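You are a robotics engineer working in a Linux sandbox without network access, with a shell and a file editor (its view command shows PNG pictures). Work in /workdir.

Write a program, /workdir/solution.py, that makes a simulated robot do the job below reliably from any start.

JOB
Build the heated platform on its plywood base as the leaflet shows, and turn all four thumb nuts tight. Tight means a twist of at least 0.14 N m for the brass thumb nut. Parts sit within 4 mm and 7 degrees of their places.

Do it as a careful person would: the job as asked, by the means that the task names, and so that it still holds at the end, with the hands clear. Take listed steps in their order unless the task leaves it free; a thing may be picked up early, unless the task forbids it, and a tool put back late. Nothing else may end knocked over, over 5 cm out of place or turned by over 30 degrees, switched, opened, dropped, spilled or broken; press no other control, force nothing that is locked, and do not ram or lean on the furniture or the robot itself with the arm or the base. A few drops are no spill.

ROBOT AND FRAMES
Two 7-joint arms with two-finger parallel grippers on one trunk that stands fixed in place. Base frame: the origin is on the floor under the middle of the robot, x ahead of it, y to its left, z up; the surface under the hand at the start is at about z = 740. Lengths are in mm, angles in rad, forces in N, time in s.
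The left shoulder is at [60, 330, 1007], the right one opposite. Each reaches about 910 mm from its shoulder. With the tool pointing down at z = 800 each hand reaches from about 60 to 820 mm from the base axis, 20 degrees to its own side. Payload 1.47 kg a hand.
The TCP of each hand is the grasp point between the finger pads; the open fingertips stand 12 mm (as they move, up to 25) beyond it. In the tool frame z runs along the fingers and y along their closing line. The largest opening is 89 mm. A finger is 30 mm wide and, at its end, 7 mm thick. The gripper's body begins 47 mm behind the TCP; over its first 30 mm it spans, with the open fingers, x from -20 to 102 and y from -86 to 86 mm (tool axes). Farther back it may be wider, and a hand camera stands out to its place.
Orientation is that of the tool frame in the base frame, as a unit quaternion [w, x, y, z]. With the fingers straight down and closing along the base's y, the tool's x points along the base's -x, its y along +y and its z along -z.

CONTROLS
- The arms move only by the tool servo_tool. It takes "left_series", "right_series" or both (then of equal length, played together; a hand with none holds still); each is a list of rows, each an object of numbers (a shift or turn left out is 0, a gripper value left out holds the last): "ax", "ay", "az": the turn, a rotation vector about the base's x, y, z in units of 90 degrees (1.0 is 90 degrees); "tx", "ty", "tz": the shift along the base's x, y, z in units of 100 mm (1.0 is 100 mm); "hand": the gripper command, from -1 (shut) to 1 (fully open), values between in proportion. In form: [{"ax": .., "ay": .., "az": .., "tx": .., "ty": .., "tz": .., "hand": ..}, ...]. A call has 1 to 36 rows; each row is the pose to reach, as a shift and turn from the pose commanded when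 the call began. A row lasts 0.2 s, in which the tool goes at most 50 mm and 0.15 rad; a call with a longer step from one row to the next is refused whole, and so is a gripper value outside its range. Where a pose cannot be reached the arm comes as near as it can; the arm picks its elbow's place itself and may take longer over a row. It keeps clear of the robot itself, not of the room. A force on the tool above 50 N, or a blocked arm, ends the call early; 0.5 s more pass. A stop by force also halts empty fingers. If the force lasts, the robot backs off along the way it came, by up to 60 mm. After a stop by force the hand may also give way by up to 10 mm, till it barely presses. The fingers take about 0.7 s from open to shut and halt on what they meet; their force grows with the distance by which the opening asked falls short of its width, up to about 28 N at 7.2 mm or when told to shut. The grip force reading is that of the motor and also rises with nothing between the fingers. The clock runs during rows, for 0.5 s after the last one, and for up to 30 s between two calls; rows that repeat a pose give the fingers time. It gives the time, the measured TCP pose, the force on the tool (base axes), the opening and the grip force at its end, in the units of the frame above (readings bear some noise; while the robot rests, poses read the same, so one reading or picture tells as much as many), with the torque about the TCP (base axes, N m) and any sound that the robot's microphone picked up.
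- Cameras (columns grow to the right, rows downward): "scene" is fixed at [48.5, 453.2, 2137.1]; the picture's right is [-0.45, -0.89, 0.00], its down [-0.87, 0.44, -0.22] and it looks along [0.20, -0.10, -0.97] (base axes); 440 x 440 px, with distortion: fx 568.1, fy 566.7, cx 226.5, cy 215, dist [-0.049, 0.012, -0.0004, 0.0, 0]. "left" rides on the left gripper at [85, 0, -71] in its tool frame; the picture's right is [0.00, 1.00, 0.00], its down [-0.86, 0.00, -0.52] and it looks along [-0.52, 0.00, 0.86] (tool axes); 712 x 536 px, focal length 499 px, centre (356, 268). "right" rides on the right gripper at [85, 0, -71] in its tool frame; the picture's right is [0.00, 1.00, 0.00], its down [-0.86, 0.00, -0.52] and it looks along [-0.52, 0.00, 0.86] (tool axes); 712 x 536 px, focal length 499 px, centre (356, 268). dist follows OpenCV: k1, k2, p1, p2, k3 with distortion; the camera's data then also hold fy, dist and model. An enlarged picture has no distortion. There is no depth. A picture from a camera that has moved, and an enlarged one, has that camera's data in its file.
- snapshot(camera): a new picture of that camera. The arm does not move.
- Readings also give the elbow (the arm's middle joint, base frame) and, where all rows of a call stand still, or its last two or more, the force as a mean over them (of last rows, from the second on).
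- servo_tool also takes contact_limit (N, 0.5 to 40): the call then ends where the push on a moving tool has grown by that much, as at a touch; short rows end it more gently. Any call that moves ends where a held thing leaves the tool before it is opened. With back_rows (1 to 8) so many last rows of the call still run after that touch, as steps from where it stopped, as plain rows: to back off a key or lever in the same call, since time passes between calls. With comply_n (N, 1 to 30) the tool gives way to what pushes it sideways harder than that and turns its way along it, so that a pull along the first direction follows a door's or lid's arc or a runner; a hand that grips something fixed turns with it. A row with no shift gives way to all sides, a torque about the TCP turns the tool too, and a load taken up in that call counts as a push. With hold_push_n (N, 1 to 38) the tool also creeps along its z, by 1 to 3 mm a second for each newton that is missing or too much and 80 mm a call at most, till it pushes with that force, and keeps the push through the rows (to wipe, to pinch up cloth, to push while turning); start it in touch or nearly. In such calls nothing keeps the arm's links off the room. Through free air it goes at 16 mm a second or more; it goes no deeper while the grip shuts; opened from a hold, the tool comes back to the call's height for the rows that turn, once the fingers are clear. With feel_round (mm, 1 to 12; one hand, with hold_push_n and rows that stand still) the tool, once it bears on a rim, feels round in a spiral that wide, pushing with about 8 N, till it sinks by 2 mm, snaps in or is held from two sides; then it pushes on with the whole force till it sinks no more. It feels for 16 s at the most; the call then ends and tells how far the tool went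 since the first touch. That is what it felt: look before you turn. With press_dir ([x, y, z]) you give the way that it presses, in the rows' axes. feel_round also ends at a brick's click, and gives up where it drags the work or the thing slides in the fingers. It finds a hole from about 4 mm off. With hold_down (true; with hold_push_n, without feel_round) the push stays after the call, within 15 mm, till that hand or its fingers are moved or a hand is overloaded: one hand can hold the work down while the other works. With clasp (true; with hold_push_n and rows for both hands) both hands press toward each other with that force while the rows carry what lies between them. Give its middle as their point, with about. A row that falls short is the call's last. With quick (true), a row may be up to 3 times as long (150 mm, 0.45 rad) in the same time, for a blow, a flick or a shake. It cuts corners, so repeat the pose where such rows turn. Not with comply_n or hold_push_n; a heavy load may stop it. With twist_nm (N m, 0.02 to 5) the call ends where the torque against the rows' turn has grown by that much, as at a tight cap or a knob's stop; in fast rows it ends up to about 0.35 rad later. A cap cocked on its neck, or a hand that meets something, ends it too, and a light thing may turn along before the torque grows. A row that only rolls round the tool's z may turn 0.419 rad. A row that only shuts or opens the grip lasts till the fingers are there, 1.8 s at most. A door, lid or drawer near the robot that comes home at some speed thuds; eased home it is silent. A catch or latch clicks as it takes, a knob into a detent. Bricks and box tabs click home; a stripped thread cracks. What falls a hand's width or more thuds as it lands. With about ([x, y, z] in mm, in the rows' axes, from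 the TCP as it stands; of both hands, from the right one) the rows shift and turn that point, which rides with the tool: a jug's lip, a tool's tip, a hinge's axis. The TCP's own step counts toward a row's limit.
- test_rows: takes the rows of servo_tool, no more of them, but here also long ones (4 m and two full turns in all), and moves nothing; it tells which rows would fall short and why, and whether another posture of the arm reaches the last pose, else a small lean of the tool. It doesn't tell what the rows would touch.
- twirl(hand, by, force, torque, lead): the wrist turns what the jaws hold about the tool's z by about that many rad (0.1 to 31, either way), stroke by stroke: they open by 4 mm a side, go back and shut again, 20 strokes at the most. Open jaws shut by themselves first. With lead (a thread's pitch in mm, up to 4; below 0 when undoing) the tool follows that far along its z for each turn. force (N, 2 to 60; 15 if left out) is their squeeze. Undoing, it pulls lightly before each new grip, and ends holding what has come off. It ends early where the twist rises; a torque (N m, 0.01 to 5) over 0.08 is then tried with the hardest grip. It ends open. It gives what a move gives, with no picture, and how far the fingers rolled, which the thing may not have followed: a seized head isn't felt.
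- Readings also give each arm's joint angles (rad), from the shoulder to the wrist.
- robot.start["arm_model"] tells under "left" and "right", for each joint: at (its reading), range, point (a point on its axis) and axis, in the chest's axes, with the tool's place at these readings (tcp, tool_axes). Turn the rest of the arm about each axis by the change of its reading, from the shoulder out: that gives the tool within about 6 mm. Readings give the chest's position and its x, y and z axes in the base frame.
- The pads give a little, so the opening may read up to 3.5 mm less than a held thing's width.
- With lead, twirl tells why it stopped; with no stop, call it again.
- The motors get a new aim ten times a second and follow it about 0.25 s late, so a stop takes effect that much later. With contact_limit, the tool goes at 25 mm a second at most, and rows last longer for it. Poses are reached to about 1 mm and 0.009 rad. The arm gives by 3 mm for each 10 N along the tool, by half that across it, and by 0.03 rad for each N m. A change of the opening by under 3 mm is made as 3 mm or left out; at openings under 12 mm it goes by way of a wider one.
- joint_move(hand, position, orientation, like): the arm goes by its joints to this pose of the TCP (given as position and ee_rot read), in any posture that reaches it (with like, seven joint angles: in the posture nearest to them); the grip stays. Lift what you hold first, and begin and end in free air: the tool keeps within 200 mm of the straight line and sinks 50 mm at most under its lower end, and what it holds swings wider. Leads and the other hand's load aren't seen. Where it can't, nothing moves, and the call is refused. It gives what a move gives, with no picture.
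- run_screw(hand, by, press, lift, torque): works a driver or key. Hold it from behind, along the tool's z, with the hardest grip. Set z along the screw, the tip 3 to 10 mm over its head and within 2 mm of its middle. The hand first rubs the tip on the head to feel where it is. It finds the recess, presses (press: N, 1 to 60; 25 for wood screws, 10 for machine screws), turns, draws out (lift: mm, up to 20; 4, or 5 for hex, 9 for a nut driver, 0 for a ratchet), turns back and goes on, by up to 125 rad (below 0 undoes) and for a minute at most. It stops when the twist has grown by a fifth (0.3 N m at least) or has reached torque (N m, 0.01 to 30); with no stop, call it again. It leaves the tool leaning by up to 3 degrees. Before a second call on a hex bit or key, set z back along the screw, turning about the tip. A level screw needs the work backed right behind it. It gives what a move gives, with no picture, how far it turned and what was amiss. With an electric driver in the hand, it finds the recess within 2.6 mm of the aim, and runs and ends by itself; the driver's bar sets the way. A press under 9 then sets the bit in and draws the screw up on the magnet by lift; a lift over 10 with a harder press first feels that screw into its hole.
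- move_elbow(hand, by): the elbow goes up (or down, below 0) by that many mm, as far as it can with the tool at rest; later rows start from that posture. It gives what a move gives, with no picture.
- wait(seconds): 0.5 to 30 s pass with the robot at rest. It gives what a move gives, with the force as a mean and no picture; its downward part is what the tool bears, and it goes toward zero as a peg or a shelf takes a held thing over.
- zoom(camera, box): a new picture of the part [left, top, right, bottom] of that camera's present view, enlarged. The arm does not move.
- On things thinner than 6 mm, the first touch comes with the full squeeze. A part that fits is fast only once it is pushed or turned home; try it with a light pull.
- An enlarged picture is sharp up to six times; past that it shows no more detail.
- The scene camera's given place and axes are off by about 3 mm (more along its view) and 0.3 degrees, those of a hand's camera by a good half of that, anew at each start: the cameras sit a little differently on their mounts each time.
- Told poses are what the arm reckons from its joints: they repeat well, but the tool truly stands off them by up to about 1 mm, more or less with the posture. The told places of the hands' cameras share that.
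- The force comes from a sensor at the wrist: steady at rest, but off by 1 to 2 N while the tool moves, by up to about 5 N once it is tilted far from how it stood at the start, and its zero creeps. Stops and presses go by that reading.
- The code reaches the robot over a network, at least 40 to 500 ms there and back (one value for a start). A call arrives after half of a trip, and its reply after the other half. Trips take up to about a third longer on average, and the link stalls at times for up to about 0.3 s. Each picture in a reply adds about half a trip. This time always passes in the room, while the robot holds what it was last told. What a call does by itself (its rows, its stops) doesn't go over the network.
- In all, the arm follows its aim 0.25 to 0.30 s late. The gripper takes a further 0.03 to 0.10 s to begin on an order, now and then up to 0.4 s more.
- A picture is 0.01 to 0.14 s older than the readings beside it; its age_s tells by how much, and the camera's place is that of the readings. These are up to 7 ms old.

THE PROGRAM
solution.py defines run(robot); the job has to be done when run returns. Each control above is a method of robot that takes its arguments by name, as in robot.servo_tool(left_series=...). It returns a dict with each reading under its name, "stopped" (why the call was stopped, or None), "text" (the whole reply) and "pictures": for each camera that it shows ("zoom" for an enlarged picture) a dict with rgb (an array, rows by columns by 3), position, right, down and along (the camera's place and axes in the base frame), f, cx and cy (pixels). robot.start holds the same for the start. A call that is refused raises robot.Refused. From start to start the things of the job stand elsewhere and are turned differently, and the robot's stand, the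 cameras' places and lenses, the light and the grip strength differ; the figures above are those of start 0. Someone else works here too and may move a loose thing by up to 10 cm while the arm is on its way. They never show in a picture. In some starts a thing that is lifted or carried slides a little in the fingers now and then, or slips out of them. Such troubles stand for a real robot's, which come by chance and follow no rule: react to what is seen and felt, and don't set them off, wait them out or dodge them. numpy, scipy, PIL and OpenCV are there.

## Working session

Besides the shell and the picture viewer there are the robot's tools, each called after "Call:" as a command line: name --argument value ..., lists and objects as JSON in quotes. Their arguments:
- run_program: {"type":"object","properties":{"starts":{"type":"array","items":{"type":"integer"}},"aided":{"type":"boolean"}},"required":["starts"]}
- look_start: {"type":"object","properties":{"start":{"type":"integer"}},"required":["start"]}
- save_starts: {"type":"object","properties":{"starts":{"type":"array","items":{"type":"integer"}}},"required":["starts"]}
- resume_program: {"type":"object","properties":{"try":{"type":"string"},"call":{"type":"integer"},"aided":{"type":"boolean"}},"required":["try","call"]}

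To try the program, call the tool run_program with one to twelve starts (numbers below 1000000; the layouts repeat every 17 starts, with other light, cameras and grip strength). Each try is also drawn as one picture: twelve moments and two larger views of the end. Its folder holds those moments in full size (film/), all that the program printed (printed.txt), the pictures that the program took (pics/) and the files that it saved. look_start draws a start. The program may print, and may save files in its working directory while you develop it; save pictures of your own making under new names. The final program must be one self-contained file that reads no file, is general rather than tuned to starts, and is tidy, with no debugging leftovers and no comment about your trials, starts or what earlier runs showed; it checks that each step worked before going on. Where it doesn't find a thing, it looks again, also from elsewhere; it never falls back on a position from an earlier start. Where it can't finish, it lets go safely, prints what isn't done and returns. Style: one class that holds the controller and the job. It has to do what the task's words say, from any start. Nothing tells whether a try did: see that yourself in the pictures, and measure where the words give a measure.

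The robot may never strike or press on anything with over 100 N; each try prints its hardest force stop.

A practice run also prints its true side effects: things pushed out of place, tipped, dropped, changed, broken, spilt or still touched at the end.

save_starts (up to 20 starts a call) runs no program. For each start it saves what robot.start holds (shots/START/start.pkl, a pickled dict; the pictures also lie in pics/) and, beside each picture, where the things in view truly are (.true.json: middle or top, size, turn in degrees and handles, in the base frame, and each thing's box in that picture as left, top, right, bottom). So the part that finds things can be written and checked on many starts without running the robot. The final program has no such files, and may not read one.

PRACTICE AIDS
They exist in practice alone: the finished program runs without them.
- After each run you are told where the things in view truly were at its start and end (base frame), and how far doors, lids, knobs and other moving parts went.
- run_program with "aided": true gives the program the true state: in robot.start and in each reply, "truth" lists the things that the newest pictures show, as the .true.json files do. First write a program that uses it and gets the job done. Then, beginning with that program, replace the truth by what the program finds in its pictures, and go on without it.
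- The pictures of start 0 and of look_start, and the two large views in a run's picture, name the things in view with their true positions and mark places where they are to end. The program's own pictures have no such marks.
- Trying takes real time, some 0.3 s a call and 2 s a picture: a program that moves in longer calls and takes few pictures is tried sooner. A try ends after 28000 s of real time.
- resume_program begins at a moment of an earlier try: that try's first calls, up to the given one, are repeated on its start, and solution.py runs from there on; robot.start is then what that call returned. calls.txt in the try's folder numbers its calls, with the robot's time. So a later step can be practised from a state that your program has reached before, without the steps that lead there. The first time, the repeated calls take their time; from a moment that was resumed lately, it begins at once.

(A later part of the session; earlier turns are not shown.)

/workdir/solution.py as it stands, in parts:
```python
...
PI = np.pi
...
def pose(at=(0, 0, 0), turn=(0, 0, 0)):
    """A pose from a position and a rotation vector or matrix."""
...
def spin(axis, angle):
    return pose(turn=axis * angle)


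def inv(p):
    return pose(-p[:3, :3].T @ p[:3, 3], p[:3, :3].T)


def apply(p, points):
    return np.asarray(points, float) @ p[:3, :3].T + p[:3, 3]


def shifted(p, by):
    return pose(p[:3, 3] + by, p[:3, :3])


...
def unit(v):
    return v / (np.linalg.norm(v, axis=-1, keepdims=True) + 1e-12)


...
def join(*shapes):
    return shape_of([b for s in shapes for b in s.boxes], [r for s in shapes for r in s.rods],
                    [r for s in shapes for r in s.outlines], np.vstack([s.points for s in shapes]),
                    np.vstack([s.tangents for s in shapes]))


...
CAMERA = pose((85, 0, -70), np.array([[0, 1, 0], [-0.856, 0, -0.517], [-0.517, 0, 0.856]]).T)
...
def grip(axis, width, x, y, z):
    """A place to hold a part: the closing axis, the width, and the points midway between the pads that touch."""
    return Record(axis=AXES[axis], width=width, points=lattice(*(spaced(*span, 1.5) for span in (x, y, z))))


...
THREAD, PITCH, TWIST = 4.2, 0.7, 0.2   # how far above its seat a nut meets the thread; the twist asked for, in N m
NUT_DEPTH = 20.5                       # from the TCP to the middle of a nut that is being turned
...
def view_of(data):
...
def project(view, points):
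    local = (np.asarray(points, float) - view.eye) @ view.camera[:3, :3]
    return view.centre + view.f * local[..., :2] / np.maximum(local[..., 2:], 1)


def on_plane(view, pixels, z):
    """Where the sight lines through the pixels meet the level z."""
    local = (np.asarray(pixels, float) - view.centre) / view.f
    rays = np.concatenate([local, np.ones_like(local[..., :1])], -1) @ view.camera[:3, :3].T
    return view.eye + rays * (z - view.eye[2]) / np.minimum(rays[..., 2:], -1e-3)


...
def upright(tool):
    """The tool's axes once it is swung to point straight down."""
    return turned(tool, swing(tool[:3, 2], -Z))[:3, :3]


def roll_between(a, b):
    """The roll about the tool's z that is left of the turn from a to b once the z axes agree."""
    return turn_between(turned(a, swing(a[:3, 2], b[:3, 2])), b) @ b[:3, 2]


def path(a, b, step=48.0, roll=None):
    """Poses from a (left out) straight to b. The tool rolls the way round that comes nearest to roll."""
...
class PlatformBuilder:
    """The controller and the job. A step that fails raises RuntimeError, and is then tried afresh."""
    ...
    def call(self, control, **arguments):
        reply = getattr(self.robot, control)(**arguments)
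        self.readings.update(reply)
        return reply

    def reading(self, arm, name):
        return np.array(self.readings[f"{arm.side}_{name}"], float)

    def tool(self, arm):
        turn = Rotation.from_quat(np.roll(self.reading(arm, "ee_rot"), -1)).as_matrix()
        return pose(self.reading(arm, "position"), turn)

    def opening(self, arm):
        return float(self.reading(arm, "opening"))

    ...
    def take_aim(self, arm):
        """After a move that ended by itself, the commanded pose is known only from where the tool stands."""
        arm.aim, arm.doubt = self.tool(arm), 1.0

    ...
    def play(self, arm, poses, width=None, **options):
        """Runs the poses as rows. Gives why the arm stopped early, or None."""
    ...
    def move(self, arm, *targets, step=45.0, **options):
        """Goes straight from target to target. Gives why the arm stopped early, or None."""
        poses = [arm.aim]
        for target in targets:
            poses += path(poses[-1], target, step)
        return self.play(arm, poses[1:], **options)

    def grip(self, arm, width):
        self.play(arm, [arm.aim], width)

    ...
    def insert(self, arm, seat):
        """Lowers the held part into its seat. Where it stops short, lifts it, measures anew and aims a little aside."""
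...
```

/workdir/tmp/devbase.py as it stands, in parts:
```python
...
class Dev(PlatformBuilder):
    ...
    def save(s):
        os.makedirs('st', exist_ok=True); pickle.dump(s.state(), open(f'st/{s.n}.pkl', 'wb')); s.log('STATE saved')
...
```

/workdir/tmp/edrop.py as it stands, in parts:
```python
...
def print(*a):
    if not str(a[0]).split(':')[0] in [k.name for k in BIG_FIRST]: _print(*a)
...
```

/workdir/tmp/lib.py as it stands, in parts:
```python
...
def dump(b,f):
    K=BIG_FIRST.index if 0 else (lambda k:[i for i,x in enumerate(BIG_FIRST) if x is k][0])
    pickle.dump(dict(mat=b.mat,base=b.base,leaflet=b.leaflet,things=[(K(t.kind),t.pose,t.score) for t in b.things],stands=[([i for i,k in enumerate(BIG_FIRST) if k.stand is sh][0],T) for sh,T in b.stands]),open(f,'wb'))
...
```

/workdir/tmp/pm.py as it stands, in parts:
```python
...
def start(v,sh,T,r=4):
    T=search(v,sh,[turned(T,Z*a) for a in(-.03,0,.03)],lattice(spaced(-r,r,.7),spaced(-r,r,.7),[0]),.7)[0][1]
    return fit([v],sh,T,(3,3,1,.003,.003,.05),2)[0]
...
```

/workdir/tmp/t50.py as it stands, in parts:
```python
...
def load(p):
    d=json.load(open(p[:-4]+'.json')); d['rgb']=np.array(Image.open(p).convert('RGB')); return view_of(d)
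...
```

Call:
resume_program --try "025_start216" --call 380 --aided true

```text
start 216: the program ran to its end; ended at 1314 s after 25 calls; force stops 0; side effects: none; picture: runs/026_start216/film.png
truly, at the start (base frame, mm): platform wall middle [531.0, 552.0, 767.0], turned -90.0 degrees; clamp bar middle [270.0, 440.0, 755.0], turned 50.0 degrees; idler roller middle [408.0, 455.0, 769.0], turned -90.0 degrees; platform wall middle [531.0, 28.0, 767.0], turned -90.0 degrees; clamp bar middle [285.0, 214.0, 755.0], turned -90.0 degrees; geared roller middle [413.0, 125.0, 769.0], turned -90.0 degrees; nylon spacer middle [327.0, 635.0, 761.0], turned -14.0 degrees; bearing block middle [473.0, 525.0, 761.0], turned -90.0 degrees; nylon spacer middle [364.0, 671.0, 761.0], turned 49.0 degrees; bearing block middle [441.0, 493.0, 761.0], turned -147.0 degrees; nylon spacer middle [289.0, 635.0, 761.0], turned -90.0 degrees; bearing block middle [363.0, 515.0, 761.0], turned -1.0 degrees; nylon spacer middle [332.0, 582.0, 761.0], turned -128.0 degrees; bearing block middle [321.0, 542.0, 761.0], turned 35.0 degrees; platform heater middle [439.0, 600.0, 768.0], turned -90.0 degrees; roller motor middle [360.0, -108.0, 764.0], turned 25.0 degrees
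truly, at the end (base frame, mm): platform wall middle [484.0, 302.0, 767.0], turned -90.0 degrees; clamp bar middle [377.0, 302.0, 788.0], turned 90.0 degrees; idler roller middle [422.0, 374.0, 779.0], turned -90.0 degrees; platform wall middle [360.0, 302.0, 767.0], turned -90.0 degrees; clamp bar middle [469.0, 303.0, 788.0], turned -90.0 degrees; geared roller middle [428.0, 230.0, 779.0], turned -90.0 degrees; nylon spacer middle [468.0, 257.0, 771.0], turned -107.0 degrees; bearing block middle [485.0, 230.0, 776.0], turned -90.0 degrees; nylon spacer middle [376.0, 257.0, 771.0], turned -3.0 degrees; nylon spacer middle [377.0, 348.0, 771.0], turned 176.0 degrees; bearing block middle [360.0, 374.0, 776.0], turned -90.0 degrees; nylon spacer middle [468.0, 349.0, 771.0], turned 154.0 degrees; bearing block middle [359.0, 231.0, 776.0], turned -90.0 degrees; platform heater middle [423.0, 302.0, 790.0], turned -90.0 degrees; roller motor middle [468.0, 201.0, 775.0], turned -90.0 degrees; brass thumb nut middle [376.0, 349.0, 800.0], turned -9.0 degrees
[]
None
(468.4, 348.6) the twist at the wrist rose to the torque asked for 0.017
[]
None
(376.6, 348.3) the twist at the wrist rose to the torque asked for 0.017
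[]
None
(376.4, 256.7) the twist at the wrist rose to the torque asked for 0.017
[]
None
(468.3, 256.7) the twist at the wrist rose to the torque asked for 0.297
```

```bash
cd /workdir; cat src/[a-y]_*.py > solution.py && cat >> solution.py <<'EOF'


def run(robot):
    b = PlatformBuilder.__new__(PlatformBuilder)
    b.robot, b.readings = robot, dict(robot.start)
    b.call("wait", seconds=0.5)
    arm = Record(side="left", held=None)
    b.take_aim(arm)
    for x, y in ((468.3, 256.7), (468.4, 348.6), (376.6, 348.3), (376.4, 256.7)):
        above = pose((x, y, 800.6 + NUT_DEPTH + 50), upright(arm.aim))
        b.move(arm, above, width=32)
        b.move(arm, shifted(above, -50 * Z), step=5, contact_limit=7)
        b.call("wait", seconds=0.5)
        free = b.reading(arm, "wrist_torque")[2]
        b.grip(arm, 0)
        b.call("wait", seconds=0.5)
        t0, rows = b.tool(arm), []
        rows.append(f"0:{b.reading(arm, 'wrist_torque')[2] - free:.3f}")
        for k in range(14):
            b.play(arm, [arm.aim @ spin(Z, 0.03)] * 3)
            tw = b.reading(arm, "wrist_torque")[2] - free
            rows.append(f"{roll_between(t0, b.tool(arm)):.3f}:{tw:.3f}")
            if abs(tw) > 0.3:
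                break
        print((x, y), b.opening(arm), b.reading(arm, "force"), " ".join(rows))
        b.grip(arm, 32)
        b.move(arm, shifted(arm.aim, 50 * Z), step=14)
EOF
python3 -m py_compile solution.py; grep -h -A1 "twirl" runs/019_start67/log.txt | cut -c1-330 | head -30
```

```text
[258 462s]      l twirl {'by': 13.5, 'torque': 0.2, 'lead': 0.7} 48.5s -> [568.7 398.7 826.8] F [-0.2  0.   0.1] T [ 0.01 -0.03  0.  ] o 32.3 0.0 
[258 462s]        TEXT fingers rolled: 13.509 | strokes: 6
--
[260 519s]      l twirl {'by': 13.5, 'torque': 0.2, 'lead': 0.7} 56.7s -> [567.9 399.3 824.9] F [-0.2 -0.2 -0.1] T [ 0.04 -0.01  0.  ] o 32.1 0.1 
[260 519s]        TEXT fingers rolled: 13.509 | strokes: 6
--
[262 566s]      l twirl {'by': 13.5, 'torque': 0.2, 'lead': 0.7} 45.4s -> [567.6 398.6 823.1] F [0.1 0.2 0. ] T [-0.03  0.03  0.  ] o 32.1 0.1 the twist at the wrist rose to the torque asked for
[262 566s]        TEXT fingers rolled: 10.629 | strokes: 6 | stopped: the twist at the wrist rose to the torque asked for
--
[285 648s]      l twirl {'by': 13.5, 'torque': 0.2, 'lead': 0.7} 49.8s -> [567.6 306.7 825.8] F [-0.1 -0.2  0. ] T [ 0.04 -0.02  0.  ] o 32.8 0.2 
[285 648s]        TEXT fingers rolled: 13.509 | strokes: 6
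--
[287 696s]      l twirl {'by': 13.5, 'torque': 0.2, 'lead': 0.7} 47.9s -> [568.  306.6 825. ] F [-0.4 -0.1  0. ] T [ 0.03 -0.06  0.  ] o 32.8 0.1 
[287 696s]        TEXT fingers rolled: 13.509 | strokes: 5
--
[289 750s]      l twirl {'by': 13.5, 'torque': 0.2, 'lead': 0.7} 52.8s -> [567.4 306.6 822.8] F [0.2 0.1 0.2] T [-0.01  0.04  0.  ] o 33.6 0.1 the twist at the wrist rose to the torque asked for
[289 750s]        TEXT fingers rolled: 10.978 | strokes: 6 | stopped: the twist at the wrist rose to the torque asked for
--
[314 848s]      l twirl {'by': 13.5, 'torque': 0.2, 'lead': 0.7} 48.6s -> [476.  398.8 824.7] F [-0.1  0.1  0.1] T [ 0.01 -0.02 -0.01] o 32.8 0.1 
[314 848s]        TEXT fingers rolled: 13.509 | strokes: 6
--
[316 904s]      l twirl {'by': 13.5, 'torque': 0.2, 'lead': 0.7} 56.1s -> [475.6 398.9 821.7] F [-0.2 -0.2  0.1] T [ 0.06 -0.03 -0.01] o 34.0 0.0 
[316 904s]        TEXT fingers rolled: 13.509 | strokes: 6
--
[318 953s]      l twirl {'by': 13.5, 'torque': 0.2, 'lead': 0.7} 46.7s -> [475.  399.2 821.7] F [-0.1  0.   0.2] T [ 0.02 -0.02 -0.01] o 32.8 0.0 the twist at the wrist rose to the torque asked for
[318 953s]        TEXT fingers rolled: 10.804 | strokes: 6 | stopped: the twist at the wrist rose to the torque asked for
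--
[373 1108s]      l twirl {'by': 13.5, 'torque': 0.2, 'lead': 0.7} 48.8s -> [475.5 306.7 826.1] F [-0.4  0.   0.2] T [-0.01 -0.07 -0.01] o 32.8 0.0 
[373 1108s]        TEXT fingers rolled: 13.509 | strokes: 5
--
```

Call:
resume_program --try "025_start216" --call 380 --aided true

```text
start 216: the program ran to its end; ended at 1349 s after 85 calls; force stops 0; side effects: none; picture: runs/027_start216/film.png
truly, at the start (base frame, mm): platform wall middle [531.0, 552.0, 767.0], turned -90.0 degrees; clamp bar middle [270.0, 440.0, 755.0], turned 50.0 degrees; idler roller middle [408.0, 455.0, 769.0], turned -90.0 degrees; platform wall middle [531.0, 28.0, 767.0], turned -90.0 degrees; clamp bar middle [285.0, 214.0, 755.0], turned -90.0 degrees; geared roller middle [413.0, 125.0, 769.0], turned -90.0 degrees; nylon spacer middle [327.0, 635.0, 761.0], turned -14.0 degrees; bearing block middle [473.0, 525.0, 761.0], turned -90.0 degrees; nylon spacer middle [364.0, 671.0, 761.0], turned 49.0 degrees; bearing block middle [441.0, 493.0, 761.0], turned -147.0 degrees; nylon spacer middle [289.0, 635.0, 761.0], turned -90.0 degrees; bearing block middle [363.0, 515.0, 761.0], turned -1.0 degrees; nylon spacer middle [332.0, 582.0, 761.0], turned -128.0 degrees; bearing block middle [321.0, 542.0, 761.0], turned 35.0 degrees; platform heater middle [439.0, 600.0, 768.0], turned -90.0 degrees; roller motor middle [360.0, -108.0, 764.0], turned 25.0 degrees
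truly, at the end (base frame, mm): platform wall middle [484.0, 302.0, 767.0], turned -90.0 degrees; clamp bar middle [377.0, 303.0, 788.0], turned 90.0 degrees; idler roller middle [422.0, 374.0, 779.0], turned -90.0 degrees; platform wall middle [360.0, 302.0, 767.0], turned -90.0 degrees; clamp bar middle [469.0, 303.0, 788.0], turned -90.0 degrees; geared roller middle [428.0, 230.0, 779.0], turned -90.0 degrees; nylon spacer middle [468.0, 257.0, 771.0], turned -107.0 degrees; bearing block middle [485.0, 230.0, 776.0], turned -90.0 degrees; nylon spacer middle [376.0, 257.0, 771.0], turned -3.0 degrees; bearing block middle [484.0, 374.0, 776.0], turned -90.0 degrees; nylon spacer middle [377.0, 348.0, 771.0], turned 176.0 degrees; bearing block middle [360.0, 374.0, 776.0], turned -90.0 degrees; nylon spacer middle [468.0, 349.0, 771.0], turned 154.0 degrees; bearing block middle [359.0, 231.0, 776.0], turned -90.0 degrees; platform heater middle [423.0, 302.0, 790.0], turned -90.0 degrees; roller motor middle [468.0, 202.0, 775.0], turned -90.0 degrees
(468.3, 256.7) 21.2 [-0.1 -0.2 -0.5] 0:0.010 0.025:0.100 0.055:0.150 0.088:0.090 0.113:0.120 0.148:0.100 0.174:0.100 0.207:0.080 0.235:0.100 0.270:0.080 0.299:0.070 0.329:0.050 0.359:0.030 0.388:0.000 0.418:0.060
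(468.4, 348.6) 22.0 [-0.1 -0.6 -0.2] 0:0.020 0.029:0.100 0.060:0.130 0.089:0.140 0.114:0.150 0.147:0.150 0.177:0.170 0.204:0.140 0.236:0.140 0.269:0.140 0.299:0.130 0.327:0.140 0.362:0.120 0.390:0.120 0.422:0.110
(376.6, 348.3) 21.2 [ 0.  -0.1 -0.1] 0:0.050 0.026:0.110 0.060:0.080 0.086:0.100 0.118:0.090 0.146:0.070 0.182:0.060 0.208:0.050 0.236:0.030 0.274:0.030 0.296:0.040 0.326:0.100 0.360:0.140 0.383:0.250 0.415:0.140
(376.4, 256.7) 22.0 [-0.2 -0.6 -0.1] 0:-0.010 0.024:0.070 0.053:0.090 0.085:0.120 0.116:0.160 0.144:0.190 0.171:0.190 0.202:0.190 0.232:0.170 0.259:0.240 0.290:0.150 0.328:0.150 0.353:0.140 0.382:0.110 0.414:0.130
```

```bash
cd /workdir; cat src/[a-y]_*.py > solution.py && cat >> solution.py <<'EOF'


def run(robot):
    import pickle
    b = PlatformBuilder.__new__(PlatformBuilder)
    b.robot, b.readings = robot, dict(robot.start)
    b.call("wait", seconds=0.5)
    arm = Record(side="left", held=None)
    b.take_aim(arm)
    out = []
    for x, y in ((468.3, 256.7), (376.6, 348.3)):
        above = pose((x, y, 800.6 + NUT_DEPTH + 50), upright(arm.aim))
        b.move(arm, above, width=32)
        b.move(arm, shifted(above, -50 * Z), step=5, contact_limit=7)
        def rec(tag):
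            r = b.call("zoom", camera="left", box=[267, 115, 445, 249] if False else BOX)
            p = next(iter(r["pictures"].values()))
            out.append(dict(nut=(x, y), tag=tag, tool=b.tool(arm), torque=b.reading(arm, "wrist_torque"), force=b.reading(arm, "force"),
                            opening=b.opening(arm), ff=b.reading(arm, "finger_force"), pic={k: np.array(v) for k, v in p.items()}))
        c = apply(inv(CAMERA), (0, 0, NUT_DEPTH - 5)); u, v = 356 + 499 * c[0] / c[2], 268 + 499 * c[1] / c[2]
        BOX = [int(u - 80), int(v - 60), int(u + 80), int(v + 60)]
        rec("open")
        for sign, n in ((1, 10), (-1, 24), (1, 30)):
            b.grip(arm, 0)
            rec("grip")
            for k in range(n):
                b.play(arm, [arm.aim @ spin(Z, 0.04 * sign)] * 3)
                rec(f"r{sign}")
            b.grip(arm, 32)
            rec("open")
        b.move(arm, shifted(arm.aim, 50 * Z), step=14)
    pickle.dump(out, open("probe.pkl", "wb"))
EOF
python3 -m py_compile solution.py
```

```text
(no output)
```

Call:
resume_program --try "025_start216" --call 380 --aided true

```text
start 216: the program ran to its end; ended at 1451 s after 289 calls; force stops 0; side effects: none; picture: runs/028_start216/film.png
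truly, at the start (base frame, mm): platform wall middle [531.0, 552.0, 767.0], turned -90.0 degrees; clamp bar middle [270.0, 440.0, 755.0], turned 50.0 degrees; idler roller middle [408.0, 455.0, 769.0], turned -90.0 degrees; platform wall middle [531.0, 28.0, 767.0], turned -90.0 degrees; clamp bar middle [285.0, 214.0, 755.0], turned -90.0 degrees; geared roller middle [413.0, 125.0, 769.0], turned -90.0 degrees; nylon spacer middle [327.0, 635.0, 761.0], turned -14.0 degrees; bearing block middle [473.0, 525.0, 761.0], turned -90.0 degrees; nylon spacer middle [364.0, 671.0, 761.0], turned 49.0 degrees; bearing block middle [441.0, 493.0, 761.0], turned -147.0 degrees; nylon spacer middle [289.0, 635.0, 761.0], turned -90.0 degrees; bearing block middle [363.0, 515.0, 761.0], turned -1.0 degrees; nylon spacer middle [332.0, 582.0, 761.0], turned -128.0 degrees; bearing block middle [321.0, 542.0, 761.0], turned 35.0 degrees; platform heater middle [439.0, 600.0, 768.0], turned -90.0 degrees; roller motor middle [360.0, -108.0, 764.0], turned 25.0 degrees
truly, at the end (base frame, mm): platform wall middle [484.0, 302.0, 767.0], turned -90.0 degrees; clamp bar middle [377.0, 302.0, 788.0], turned 90.0 degrees; idler roller middle [422.0, 373.0, 779.0], turned -90.0 degrees; platform wall middle [360.0, 302.0, 767.0], turned -90.0 degrees; clamp bar middle [469.0, 302.0, 788.0], turned -90.0 degrees; geared roller middle [428.0, 230.0, 779.0], turned -90.0 degrees; nylon spacer middle [469.0, 256.0, 771.0], turned -107.0 degrees; bearing block middle [485.0, 230.0, 776.0], turned -90.0 degrees; nylon spacer middle [377.0, 256.0, 771.0], turned -3.0 degrees; bearing block middle [485.0, 374.0, 776.0], turned -90.0 degrees; nylon spacer middle [377.0, 348.0, 771.0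], turned 176.0 degrees; bearing block middle [361.0, 374.0, 776.0], turned -90.0 degrees; nylon spacer middle [469.0, 348.0, 771.0], turned 154.0 degrees; bearing block middle [360.0, 230.0, 776.0], turned -90.0 degrees; platform heater middle [423.0, 302.0, 790.0], turned -90.0 degrees; roller motor middle [468.0, 201.0, 775.0], turned -90.0 degrees
```

```bash
cd /workdir; cp tmp/solution_024.py solution.py; cd tmp; cat > t56.py <<'EOF'
import sys,pickle; sys.path.insert(0,'/workdir')
from solution import *
from PIL import Image, ImageDraw
D=pickle.load(open('/workdir/runs/028_start216/probe.pkl','rb'))
print(len(D))
idx=[0,1,3,6,9,11,12,13,20,30,37,39]
im=Image.new('RGB',(4*356,3*268))
for k,i in enumerate(idx):
    a=Image.fromarray(D[i]['pic']['rgb'].astype(np.uint8)).resize((356,268)); ImageDraw.Draw(a).text((4,4),f"{i} {D[i]['tag']} T{D[i]['torque'][2]}",fill=(0,255,0)); im.paste(a,(k%4*356,k//4*268))
im.save('probe.png')
EOF
python3 t56.py
```

```text
142
```

View /workdir/tmp/probe.png

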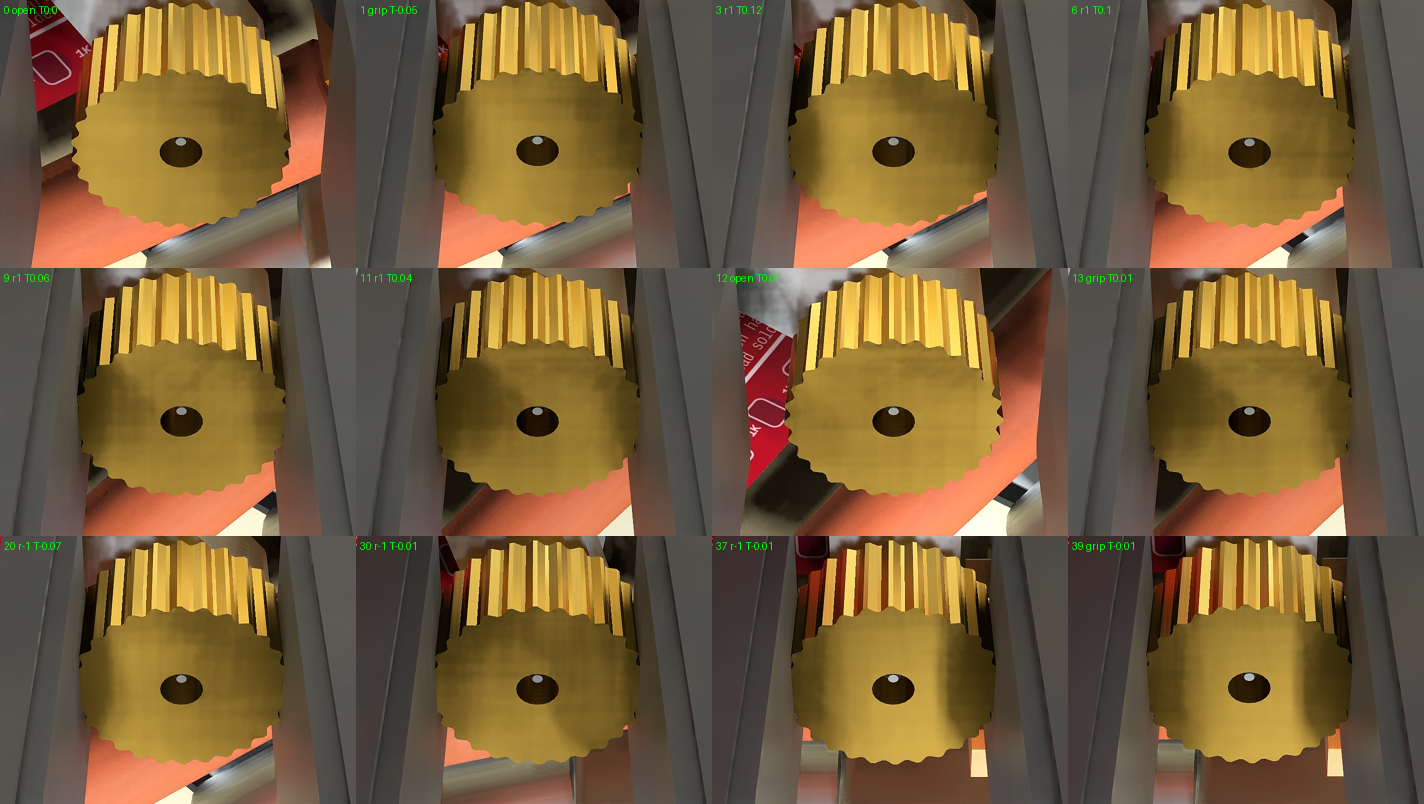

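```bash
cd /workdir/tmp; cat > t57.py <<'EOF'
import sys,pickle; sys.path.insert(0,'/workdir')
from solution import *
D=pickle.load(open(sys.argv[1],'rb'))
def phase(d,N=None):
    p={k:(v if v.ndim else v.item()) for k,v in d['pic'].items()}; v=view_of(p)
    g=v.rgb.mean(2); H,W=g.shape
    sub=(g[H//3:3*H//4, W//3:2*W//3]<55).astype(np.uint8)
    n,lab,st,cen=cv2.connectedComponentsWithStats(sub); k=1+st[1:,4].argmax(); x,y,w,h,_=st[k]
    c=on_plane(v,np.array([W//3+x+w/2-0.5,H//3+y+h/2-0.5]),805.0)
    a=np.linspace(0,2*PI,720,endpoint=False); r=np.linspace(9.0,12.5,36)
    pts=c+r[None,:,None]*np.stack([np.cos(a),np.sin(a),0*a],-1)[:,None]
    px=project(v,pts).astype(np.float32); im=cv2.remap(v.rgb,px,None,cv2.INTER_LINEAR)
    gold=np.clip((im[...,1]-im[...,2])/(im[...,0]+10)/0.45,0,1)*np.clip((im[...,1]/(im[...,0]+1)-0.6)/0.15,0,1)
    prof=gold.sum(1)
    away=unit((c-v.eye)*[1,1,0]); m=np.clip((np.cos(a)*away[0]+np.sin(a)*away[1]-0.45)*3,0,1)
    from scipy.ndimage import uniform_filter1d
    prof=(prof-uniform_filter1d(prof,24,mode='wrap'))*m
    if N is None: return np.abs(np.fft.rfft(prof))
    z=np.sum(prof*np.exp(1j*N*a)); return np.angle(z),abs(z)
S=sum(phase(d) for d in D[:20]); N=20+S[20:45].argmax(); print('teeth',N)
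last=None
for d in D:
    ph,amp=phase(d,N)
    if d['nut']!=last: last=d['nut']; t0=d['tool']; ang=0; p0=ph; print('\nNUT',last,'(hand roll, nut turn, twist)'); 
    ang-=((ph-p0+PI)%(2*PI)-PI)/N; p0=ph
    print(f"{d['tag']} {roll_between(t0,d['tool']):.2f},{ang:.2f},{d['torque'][2]:.2f}",end='\n' if d['tag']=='open' else ' | ')
EOF
python3 t57.py /workdir/runs/028_start216/probe.pkl | sed 's/r-\?1 //g'
```

```text
teeth 28

NUT (468.3, 256.7) (hand roll, nut turn, twist)
open 0.00,0.00,0.00
grip -0.00,-0.00,-0.05 | 0.03,0.00,0.10 | 0.07,0.01,0.12 | 0.11,0.01,0.08 | 0.15,0.02,0.12 | 0.20,0.02,0.10 | 0.23,0.03,0.07 | 0.27,0.03,0.09 | 0.31,0.03,0.06 | 0.35,0.03,0.05 | 0.40,0.02,0.04 | open 0.40,0.02,0.01
grip 0.40,0.02,0.01 | 0.36,-0.01,-0.14 | 0.32,-0.05,-0.12 | 0.28,-0.09,-0.07 | 0.24,-0.13,-0.08 | 0.20,-0.17,-0.08 | 0.16,-0.21,-0.07 | 0.12,-0.25,-0.07 | 0.08,-0.29,-0.02 | 0.04,-0.33,-0.04 | -0.00,-0.38,-0.04 | -0.04,-0.41,-0.03 | -0.08,-0.45,-0.02 | -0.12,-0.49,-0.01 | -0.16,-0.53,-0.03 | -0.20,-0.57,-0.02 | -0.24,-0.62,-0.02 | -0.28,-0.65,-0.01 | -0.32,-0.70,-0.01 | -0.36,-0.74,-0.01 | -0.40,-0.77,0.01 | -0.44,-0.82,-0.01 | -0.48,-0.85,-0.03 | -0.52,-0.89,-0.02 | -0.56,-0.94,-0.01 | open -0.56,-0.94,0.00
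grip -0.56,-0.95,-0.01 | -0.52,-0.91,0.02 | -0.49,-0.87,0.00 | -0.45,-0.84,0.02 | -0.40,-0.79,0.02 | -0.36,-0.75,0.02 | -0.32,-0.71,0.04 | -0.29,-0.68,0.03 | -0.25,-0.64,0.04 | -0.20,-0.59,0.03 | -0.16,-0.55,0.04 | -0.13,-0.52,0.04 | -0.09,-0.48,0.05 | -0.04,-0.44,0.05 | -0.00,-0.40,0.06 | 0.04,-0.36,0.05 | 0.08,-0.33,0.06 | 0.11,-0.30,0.07 | 0.15,-0.26,0.08 | 0.20,-0.22,0.09 | 0.23,-0.20,0.10 | 0.28,-0.16,0.10 | 0.31,-0.13,0.11 | 0.35,-0.10,0.14 | 0.39,-0.06,0.14 | 0.44,-0.03,0.18 | 0.47,0.00,0.17 | 0.51,0.04,0.09 | 0.55,0.07,0.17 | 0.59,0.10,0.17 | 0.63,0.11,0.17 | open 0.64,0.12,0.00

NUT (376.6, 348.3) (hand roll, nut turn, twist)
open 0.00,0.00,0.00
grip -0.00,-0.00,0.03 | 0.03,0.01,0.12 | 0.07,0.01,0.15 | 0.11,0.02,0.15 | 0.16,0.03,0.12 | 0.19,0.03,0.12 | 0.23,0.03,0.12 | 0.27,0.04,0.09 | 0.32,0.04,0.13 | 0.35,0.04,0.04 | 0.39,0.04,0.06 | open 0.40,0.04,0.01
grip 0.40,0.04,-0.05 | 0.36,0.03,-0.09 | 0.32,0.02,-0.11 | 0.28,0.02,-0.10 | 0.24,0.01,-0.09 | 0.20,0.01,-0.07 | 0.16,-0.00,-0.03 | 0.12,-0.00,-0.06 | 0.08,-0.01,-0.04 | 0.03,-0.01,-0.01 | -0.00,-0.01,-0.03 | -0.04,-0.01,0.01 | -0.08,-0.01,-0.03 | -0.12,-0.02,-0.09 | -0.16,-0.03,-0.07 | -0.20,-0.06,-0.11 | -0.23,-0.10,-0.15 | -0.28,-0.14,-0.07 | -0.32,-0.18,-0.08 | -0.36,-0.22,-0.09 | -0.40,-0.26,-0.05 | -0.44,-0.29,-0.07 | -0.48,-0.34,-0.05 | -0.52,-0.38,-0.05 | -0.56,-0.42,-0.05 | open -0.56,-0.42,-0.01
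grip -0.56,-0.42,0.01 | -0.53,-0.39,0.05 | -0.49,-0.35,0.09 | -0.45,-0.32,0.08 | -0.40,-0.29,0.10 | -0.37,-0.25,0.08 | -0.32,-0.22,0.09 | -0.29,-0.19,0.15 | -0.25,-0.16,0.12 | -0.21,-0.12,0.12 | -0.17,-0.09,0.16 | -0.12,-0.05,0.15 | -0.09,-0.02,0.17 | -0.04,0.01,0.16 | -0.01,0.04,0.17 | 0.03,0.05,0.17 | 0.07,0.06,0.14 | 0.12,0.06,0.18 | 0.15,0.07,0.13 | 0.19,0.08,0.13 | 0.23,0.08,0.13 | 0.27,0.09,0.10 | 0.31,0.09,0.10 | 0.36,0.09,0.09 | 0.40,0.09,0.10 | 0.43,0.09,0.05 | 0.48,0.09,0.03 | 0.52,0.09,0.03 | 0.55,0.09,0.00 | 0.59,0.10,0.12 | 0.63,0.10,0.14 | open 0.64,0.10,0.00
```

```bash
cd /workdir; python3 - <<'EOF'
import pickle
D=pickle.load(open('runs/028_start216/probe.pkl','rb'))
print([float(d['ff']) for d in D[:14]]); print([float(d['opening']) for d in D[:14]])
EOF
for r in runs/01[4-9]_start* runs/02[0-3]_start*; do [ -f $r/log.txt ] && echo -n "$(basename $r): $(grep -h 'h-1.00' $r/log.txt | awk '{for(i=1;i<=NF;i++) if($i=="o" && $(i+1)>10) print $(i+2)}' | sort -n | awk '{a[NR]=$1} END{print a[int(NR/2)+1]}')  "; done; echo
cat src/[a-y]_*.py > solution.py && cat >> solution.py <<'EOF'


def run(robot):
    import pickle
    b = PlatformBuilder.__new__(PlatformBuilder)
    b.robot, b.readings = robot, dict(robot.start)
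    b.call("wait", seconds=0.5)
    arm = Record(side="left", held=None)
    b.take_aim(arm)
    out = []
    c = apply(inv(CAMERA), (0, 0, NUT_DEPTH - 5)); u, v = 356 + 499 * c[0] / c[2], 268 + 499 * c[1] / c[2]
    BOX = [int(u - 80), int(v - 60), int(u + 80), int(v + 60)]
    R = upright(arm.aim)
    for (x, y), ts in (((468.3, 256.7), (0.2, 0.2, 0.2, 0.2, 0.25, 0.25)), ((376.6, 348.3), (0.24, 0.24, 0.24, 0.28, 0.28, 0.28)),
                       ((468.4, 348.6), (0.3, 0.3, 0.3, 0.35, 0.35)), ((376.4, 256.7), (0.45, 0.45, 0.45))):
        above = pose((x, y, 800.6 + NUT_DEPTH + 50), R)
        b.move(arm, above, width=32)
        b.move(arm, shifted(above, -50 * Z), step=5, contact_limit=7)
        def rec(tag):
            r = b.call("zoom", camera="left", box=BOX)
            p = next(iter(r["pictures"].values()))
            out.append(dict(nut=(x, y), tag=tag, tool=b.tool(arm), torque=b.reading(arm, "wrist_torque"), force=b.reading(arm, "force"),
                            opening=b.opening(arm), ff=b.reading(arm, "finger_force"), pic={k: np.array(v) for k, v in p.items()}))
        rec("open")
        for T in ts:
            t = b.readings["time_s"]
            r = b.call("twirl", hand="left", by=3.0, torque=T, lead=PITCH)
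            print((x, y), T, r["stopped"], r["fingers rolled"], r.get("strokes"), round(r["time_s"] - t, 1), [l for l in r["text"].split("\n") if "sound" in l or "hear" in l])
            b.take_aim(arm)
            b.move(arm, pose(shifted(above, -50 * Z)[:3, 3], upright(arm.aim)), step=5, width=32)
            rec(f"T{T}")
        b.move(arm, shifted(arm.aim, 50 * Z), step=14)
    pickle.dump(out, open("probe.pkl", "wb"))
EOF
python3 -m py_compile solution.py
```

```text
[0.1, 23.9, 24.0, 24.1, 24.6, 24.1, 24.2, 24.3, 24.0, 24.1, 23.8, 23.9, 0.1, 24.1]
[31.5, 22.0, 22.0, 22.0, 22.0, 22.0, 22.0, 22.0, 21.5, 21.5, 21.5, 21.2, 32.5, 21.2]
014_start28: 28.0  014_start30: 27.9  014_start33: 28.0  014_start48: 28.0  015_start35: 25.8  015_start36: 27.9  015_start41: 27.9  015_start50: 28.2  016_start35: 25.8  016_start39: 21.7  016_start40: 28.0  016_start50: 27.9  017_start17: 22.8  017_start20: 27.8  017_start25: 28.0  017_start27: 28.0  018_start55: 27.8  018_start60: 26.8  018_start63: 28.0  018_start66: 28.0  019_start67: 27.9  019_start79: 26.0  019_start81: 27.9  019_start82: 27.9  023_start105: 27.8  023_start116: 27.9  023_start131: 27.9  023_start136: 28.0  
```

Call:
resume_program --try "025_start216" --call 380 --aided true

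```text
start 216: the program ran to its end; ended at 1596 s after 78 calls; force stops 0; side effects: none; picture: runs/029_start216/film.png
truly, at the start (base frame, mm): platform wall middle [531.0, 552.0, 767.0], turned -90.0 degrees; clamp bar middle [270.0, 440.0, 755.0], turned 50.0 degrees; idler roller middle [408.0, 455.0, 769.0], turned -90.0 degrees; platform wall middle [531.0, 28.0, 767.0], turned -90.0 degrees; clamp bar middle [285.0, 214.0, 755.0], turned -90.0 degrees; geared roller middle [413.0, 125.0, 769.0], turned -90.0 degrees; nylon spacer middle [327.0, 635.0, 761.0], turned -14.0 degrees; bearing block middle [473.0, 525.0, 761.0], turned -90.0 degrees; nylon spacer middle [364.0, 671.0, 761.0], turned 49.0 degrees; bearing block middle [441.0, 493.0, 761.0], turned -147.0 degrees; nylon spacer middle [289.0, 635.0, 761.0], turned -90.0 degrees; bearing block middle [363.0, 515.0, 761.0], turned -1.0 degrees; nylon spacer middle [332.0, 582.0, 761.0], turned -128.0 degrees; bearing block middle [321.0, 542.0, 761.0], turned 35.0 degrees; platform heater middle [439.0, 600.0, 768.0], turned -90.0 degrees; roller motor middle [360.0, -108.0, 764.0], turned 25.0 degrees
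truly, at the end (base frame, mm): platform wall middle [484.0, 303.0, 767.0], turned -90.0 degrees; clamp bar middle [377.0, 303.0, 788.0], turned 90.0 degrees; idler roller middle [422.0, 374.0, 779.0], turned -90.0 degrees; platform wall middle [360.0, 303.0, 767.0], turned -90.0 degrees; clamp bar middle [469.0, 303.0, 788.0], turned -90.0 degrees; geared roller middle [428.0, 231.0, 779.0], turned -90.0 degrees; nylon spacer middle [468.0, 257.0, 771.0], turned -107.0 degrees; bearing block middle [484.0, 231.0, 776.0], turned -90.0 degrees; nylon spacer middle [376.0, 257.0, 771.0], turned -3.0 degrees; bearing block middle [484.0, 374.0, 776.0], turned -90.0 degrees; nylon spacer middle [377.0, 349.0, 771.0], turned 176.0 degrees; bearing block middle [360.0, 375.0, 776.0], turned -90.0 degrees; nylon spacer middle [468.0, 349.0, 771.0], turned 154.0 degrees; bearing block middle [359.0, 231.0, 776.0], turned -90.0 degrees; platform heater middle [423.0, 303.0, 790.0], turned -90.0 degrees; roller motor middle [467.0, 202.0, 775.0], turned -90.0 degrees
(468.3, 256.7) 0.2 the twist at the wrist rose to the torque asked for 0.367 2 13.0 []
(468.3, 256.7) 0.2 the twist at the wrist rose to the torque asked for 0.017 2 11.4 []
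(468.3, 256.7) 0.2 the twist at the wrist rose to the torque asked for 0.698 2 13.1 []
(468.3, 256.7) 0.2 the twist at the wrist rose to the torque asked for 0.017 2 11.6 []
(468.3, 256.7) 0.25 the twist at the wrist rose to the torque asked for 1.641 3 17.1 []
(468.3, 256.7) 0.25 the twist at the wrist rose to the torque asked for 0.942 2 15.1 []
(376.6, 348.3) 0.24 the twist at the wrist rose to the torque asked for 0.506 2 12.9 []
(376.6, 348.3) 0.24 the twist at the wrist rose to the torque asked for 0.017 2 11.6 []
(376.6, 348.3) 0.24 the twist at the wrist rose to the torque asked for 0.017 2 11.6 []
(376.6, 348.3) 0.28 None 3.002 2 10.2 []
(376.6, 348.3) 0.28 the twist at the wrist rose to the torque asked for 0.716 2 20.7 []
(376.6, 348.3) 0.28 the twist at the wrist rose to the torque asked for 0.017 2 11.0 []
(468.4, 348.6) 0.3 the twist at the wrist rose to the torque asked for 1.012 2 15.3 []
(468.4, 348.6) 0.3 None 3.002 3 19.8 []
(468.4, 348.6) 0.3 the twist at the wrist rose to the torque asked for 0.454 2 19.0 []
(468.4, 348.6) 0.35 None 3.002 4 28.4 []
(468.4, 348.6) 0.35 None 3.002 2 17.9 []
(376.4, 256.7) 0.45 None 3.002 2 9.5 []
(376.4, 256.7) 0.45 None 3.002 2 16.6 []
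(376.4, 256.7) 0.45 None 3.002 3 22.4 []
```

```bash
cd /workdir; cp tmp/solution_024.py solution.py; cd tmp; sed -i 's/ang-=((ph-p0+PI)%(2\*PI)-PI)\/N/ang+=((p0-ph+OFF)%(2*PI)-OFF)\/N/; s/^last=None/last=None; OFF=float(sys.argv[2]) if len(sys.argv)>2 else PI; N=28/' t57.py; python3 t57.py /workdir/runs/029_start216/probe.pkl 0.8
```

```text
teeth 28

NUT (468.3, 256.7) (hand roll, nut turn, twist)
open 0.00,0.00,0.00
T0.2 0.49,0.07,0.01 | T0.2 0.56,0.12,0.00 | T0.2 0.58,0.13,0.00 | T0.2 0.61,0.13,-0.01 | T0.25 2.53,0.16,0.00 | T0.25 2.51,0.17,0.01 | 
NUT (376.6, 348.3) (hand roll, nut turn, twist)
open 0.00,0.00,0.01
T0.24 0.60,0.03,0.00 | T0.24 0.63,0.06,0.00 | T0.24 0.66,0.06,0.00 | T0.28 -2.63,0.09,0.00 | T0.28 1.29,0.10,0.00 | T0.28 1.34,0.10,0.01 | 
NUT (468.4, 348.6) (hand roll, nut turn, twist)
open 0.00,0.00,0.01
T0.3 0.63,0.10,0.00 | T0.3 2.90,0.14,0.00 | T0.3 1.27,0.15,-0.01 | T0.35 2.18,0.19,-0.01 | T0.35 3.08,0.21,-0.01 | 
NUT (376.4, 256.7) (hand roll, nut turn, twist)
open 0.00,0.00,-0.01
T0.45 3.00,0.08,-0.01 | T0.45 -2.39,0.11,0.00 | T0.45 -2.54,0.14,-0.01 | 
```

```bash
cd /workdir; cat src/[a-y]_*.py > solution.py && cat >> solution.py <<'EOF'


def run(robot):
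    import pickle
    b = PlatformBuilder.__new__(PlatformBuilder)
    b.robot, b.readings = robot, dict(robot.start)
    b.call("wait", seconds=0.5)
    arm = Record(side="left", held=None)
    b.take_aim(arm)
    out = []
    c = apply(inv(CAMERA), (0, 0, NUT_DEPTH - 5)); u, v = 356 + 499 * c[0] / c[2], 268 + 499 * c[1] / c[2]
    BOX = [int(u - 80), int(v - 60), int(u + 80), int(v + 60)]
    R = upright(arm.aim)
    for (x, y), step in (((468.3, 256.7), 0.016), ((376.6, 348.3), 0.05), ((468.4, 348.6), 0.14), ((376.4, 256.7), 0.28)):
        above = pose((x, y, 800.6 + NUT_DEPTH + 50), R)
        b.move(arm, above, width=32)
        b.move(arm, shifted(above, -50 * Z), step=5, contact_limit=7)
        def rec(tag):
            torque = b.reading(arm, "wrist_torque")
            r = b.call("zoom", camera="left", box=BOX)
            p = next(iter(r["pictures"].values()))
            out.append(dict(nut=(x, y), tag=tag, tool=b.tool(arm), torque=torque, force=b.reading(arm, "force"),
                            opening=b.opening(arm), ff=b.reading(arm, "finger_force"), pic={k: np.array(v) for k, v in p.items()}))
        rec("open")
        b.grip(arm, 0)
        for k in range(6):
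            n = round(0.56 / step)
            s = b.play(arm, [arm.aim @ spin(Z, step * (j + 1)) for j in range(n)])
            if s: print(s)
            rec(f"s{step}")
        b.grip(arm, 32)
        rec("open")
        b.move(arm, shifted(arm.aim, 50 * Z), step=14)
        b.move(arm, arm.aim @ spin(Z, -1.7))
    pickle.dump(out, open("probe.pkl", "wb"))
EOF
python3 -m py_compile solution.py
```

```text
(no output)
```

Call:
resume_program --try "025_start216" --call 380 --aided true

```text
start 216: the program ran to its end; ended at 1374 s after 81 calls; force stops 0; side effects: none; picture: runs/030_start216/film.png
truly, at the start (base frame, mm): platform wall middle [531.0, 552.0, 767.0], turned -90.0 degrees; clamp bar middle [270.0, 440.0, 755.0], turned 50.0 degrees; idler roller middle [408.0, 455.0, 769.0], turned -90.0 degrees; platform wall middle [531.0, 28.0, 767.0], turned -90.0 degrees; clamp bar middle [285.0, 214.0, 755.0], turned -90.0 degrees; geared roller middle [413.0, 125.0, 769.0], turned -90.0 degrees; nylon spacer middle [327.0, 635.0, 761.0], turned -14.0 degrees; bearing block middle [473.0, 525.0, 761.0], turned -90.0 degrees; nylon spacer middle [364.0, 671.0, 761.0], turned 49.0 degrees; bearing block middle [441.0, 493.0, 761.0], turned -147.0 degrees; nylon spacer middle [289.0, 635.0, 761.0], turned -90.0 degrees; bearing block middle [363.0, 515.0, 761.0], turned -1.0 degrees; nylon spacer middle [332.0, 582.0, 761.0], turned -128.0 degrees; bearing block middle [321.0, 542.0, 761.0], turned 35.0 degrees; platform heater middle [439.0, 600.0, 768.0], turned -90.0 degrees; roller motor middle [360.0, -108.0, 764.0], turned 25.0 degrees
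truly, at the end (base frame, mm): platform wall middle [485.0, 302.0, 767.0], turned -90.0 degrees; clamp bar middle [377.0, 303.0, 788.0], turned 90.0 degrees; idler roller middle [423.0, 374.0, 779.0], turned -90.0 degrees; platform wall middle [361.0, 303.0, 767.0], turned -91.0 degrees; clamp bar middle [469.0, 303.0, 788.0], turned -91.0 degrees; geared roller middle [428.0, 230.0, 779.0], turned -91.0 degrees; nylon spacer middle [469.0, 257.0, 771.0], turned -108.0 degrees; bearing block middle [485.0, 230.0, 776.0], turned -90.0 degrees; nylon spacer middle [377.0, 257.0, 771.0], turned -3.0 degrees; bearing block middle [485.0, 374.0, 776.0], turned -90.0 degrees; nylon spacer middle [377.0, 349.0, 771.0], turned 176.0 degrees; bearing block middle [361.0, 375.0, 776.0], turned -90.0 degrees; nylon spacer middle [469.0, 349.0, 771.0], turned 154.0 degrees; bearing block middle [360.0, 231.0, 776.0], turned -90.0 degrees; platform heater middle [423.0, 303.0, 790.0], turned -90.0 degrees; roller motor middle [468.0, 202.0, 775.0], turned -90.0 degrees
```

```bash
cd /workdir; cp tmp/solution_024.py solution.py; cd tmp; python3 t57.py /workdir/runs/030_start216/probe.pkl 0.8
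```

```text
teeth 28

NUT (468.3, 256.7) (hand roll, nut turn, twist)
open 0.00,0.00,0.01
s0.016 0.55,0.07,0.28 | s0.016 1.12,0.12,0.01 | s0.016 1.67,0.16,0.07 | s0.016 2.23,0.19,0.12 | s0.016 2.79,0.22,0.16 | s0.016 -2.94,0.25,0.19 | open -2.93,0.25,0.01

NUT (376.6, 348.3) (hand roll, nut turn, twist)
open 0.00,0.00,0.01
s0.05 0.54,0.01,0.16 | s0.05 1.10,0.04,0.04 | s0.05 1.65,0.06,0.08 | s0.05 2.19,0.07,0.12 | s0.05 2.74,0.08,0.16 | s0.05 -2.99,0.10,0.21 | open -2.99,0.10,0.01

NUT (468.4, 348.6) (hand roll, nut turn, twist)
open 0.00,0.00,0.00
s0.14 0.55,0.03,0.19 | s0.14 1.12,0.12,0.03 | s0.14 1.67,0.12,0.09 | s0.14 2.24,0.13,0.08 | s0.14 2.79,0.13,0.13 | s0.14 -2.92,0.14,0.16 | open -2.92,0.14,-0.01

NUT (376.4, 256.7) (hand roll, nut turn, twist)
open 0.00,0.00,0.00
s0.28 0.56,0.09,0.10 | s0.28 1.12,0.10,0.11 | s0.28 1.68,0.10,0.16 | s0.28 2.24,0.11,0.19 | s0.28 2.79,0.11,0.20 | s0.28 -2.93,0.11,0.23 | open -2.92,0.11,0.00
```

```bash
cd /workdir; python3 - <<'EOF'
import pickle
s=pickle.load(open('shots/0/start.pkl','rb')); print(s['arm_model']['left']['range'])
EOF
for r in 016_start39 017_start17 019_start79; do echo $r; grep -h "TEXT fingers" runs/$r/log.txt | cut -c1-150; done; grep -n "TWIST\|NUT_DEPTH" src/*.py
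```

```text
[[-3.05433, 3.05433], [-2.02458, 2.05949], [-3.05433, 3.05433], [-0.05236, 3.15905], [-3.05433, 3.05433], [-1.65806, 3.10669], [-3.05433, 3.05433]]
016_start39
[298 600s]        TEXT fingers rolled: 13.509 | strokes: 5
[300 658s]        TEXT fingers rolled: 13.509 | strokes: 6
[302 707s]        TEXT fingers rolled: 11.432 | strokes: 6 | stopped: the twist at the wrist rose to the torque asked for
017_start17
019_start79
[260 468s]        TEXT fingers rolled: 13.509 | strokes: 6
[262 526s]        TEXT fingers rolled: 13.509 | strokes: 6
[264 583s]        TEXT fingers rolled: 11.345 | strokes: 7 | stopped: the twist at the wrist rose to the torque asked for
[287 664s]        TEXT fingers rolled: 13.509 | strokes: 6
[289 714s]        TEXT fingers rolled: 13.509 | strokes: 5
[291 771s]        TEXT fingers rolled: 11.048 | strokes: 6 | stopped: the twist at the wrist rose to the torque asked for
[314 854s]        TEXT fingers rolled: 13.509 | strokes: 6
[316 910s]        TEXT fingers rolled: 13.509 | strokes: 6
[318 957s]        TEXT fingers rolled: 11.345 | strokes: 6 | stopped: the twist at the wrist rose to the torque asked for
[341 1037s]        TEXT fingers rolled: 13.509 | strokes: 6
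[343 1094s]        TEXT fingers rolled: 13.509 | strokes: 6
[345 1150s]        TEXT fingers rolled: 11.013 | strokes: 7 | stopped: the twist at the wrist rose to the torque asked for
src/b_parts.py:142:THREAD, PITCH, TWIST = 4.2, 0.7, 0.2   # how far above its seat a nut meets the thread; the twist asked for, in N m
src/b_parts.py:143:NUT_DEPTH = 20.5                       # from the TCP to the middle of a nut that is being turned
src/i_hands.py:233:        self.move(arm, pose(nut.pose[:3, 3] + NUT_DEPTH * Z, upright(arm.aim)), step=5, width=32, contact_limit=7)
src/i_hands.py:234:        reply = self.call("twirl", hand=arm.side, by=float(by), torque=TWIST, lead=float(np.sign(by) * PITCH))
src/i_hands.py:246:        self.travel(arm, pose(nut.pose[:3, 3] + (NUT_DEPTH + STANDOFF) * Z, upright(arm.aim)), 32)
src/i_hands.py:252:        self.reach_in(arm, pose(nut.pose[:3, 3] + NUT_DEPTH * Z, upright(arm.aim)))
```

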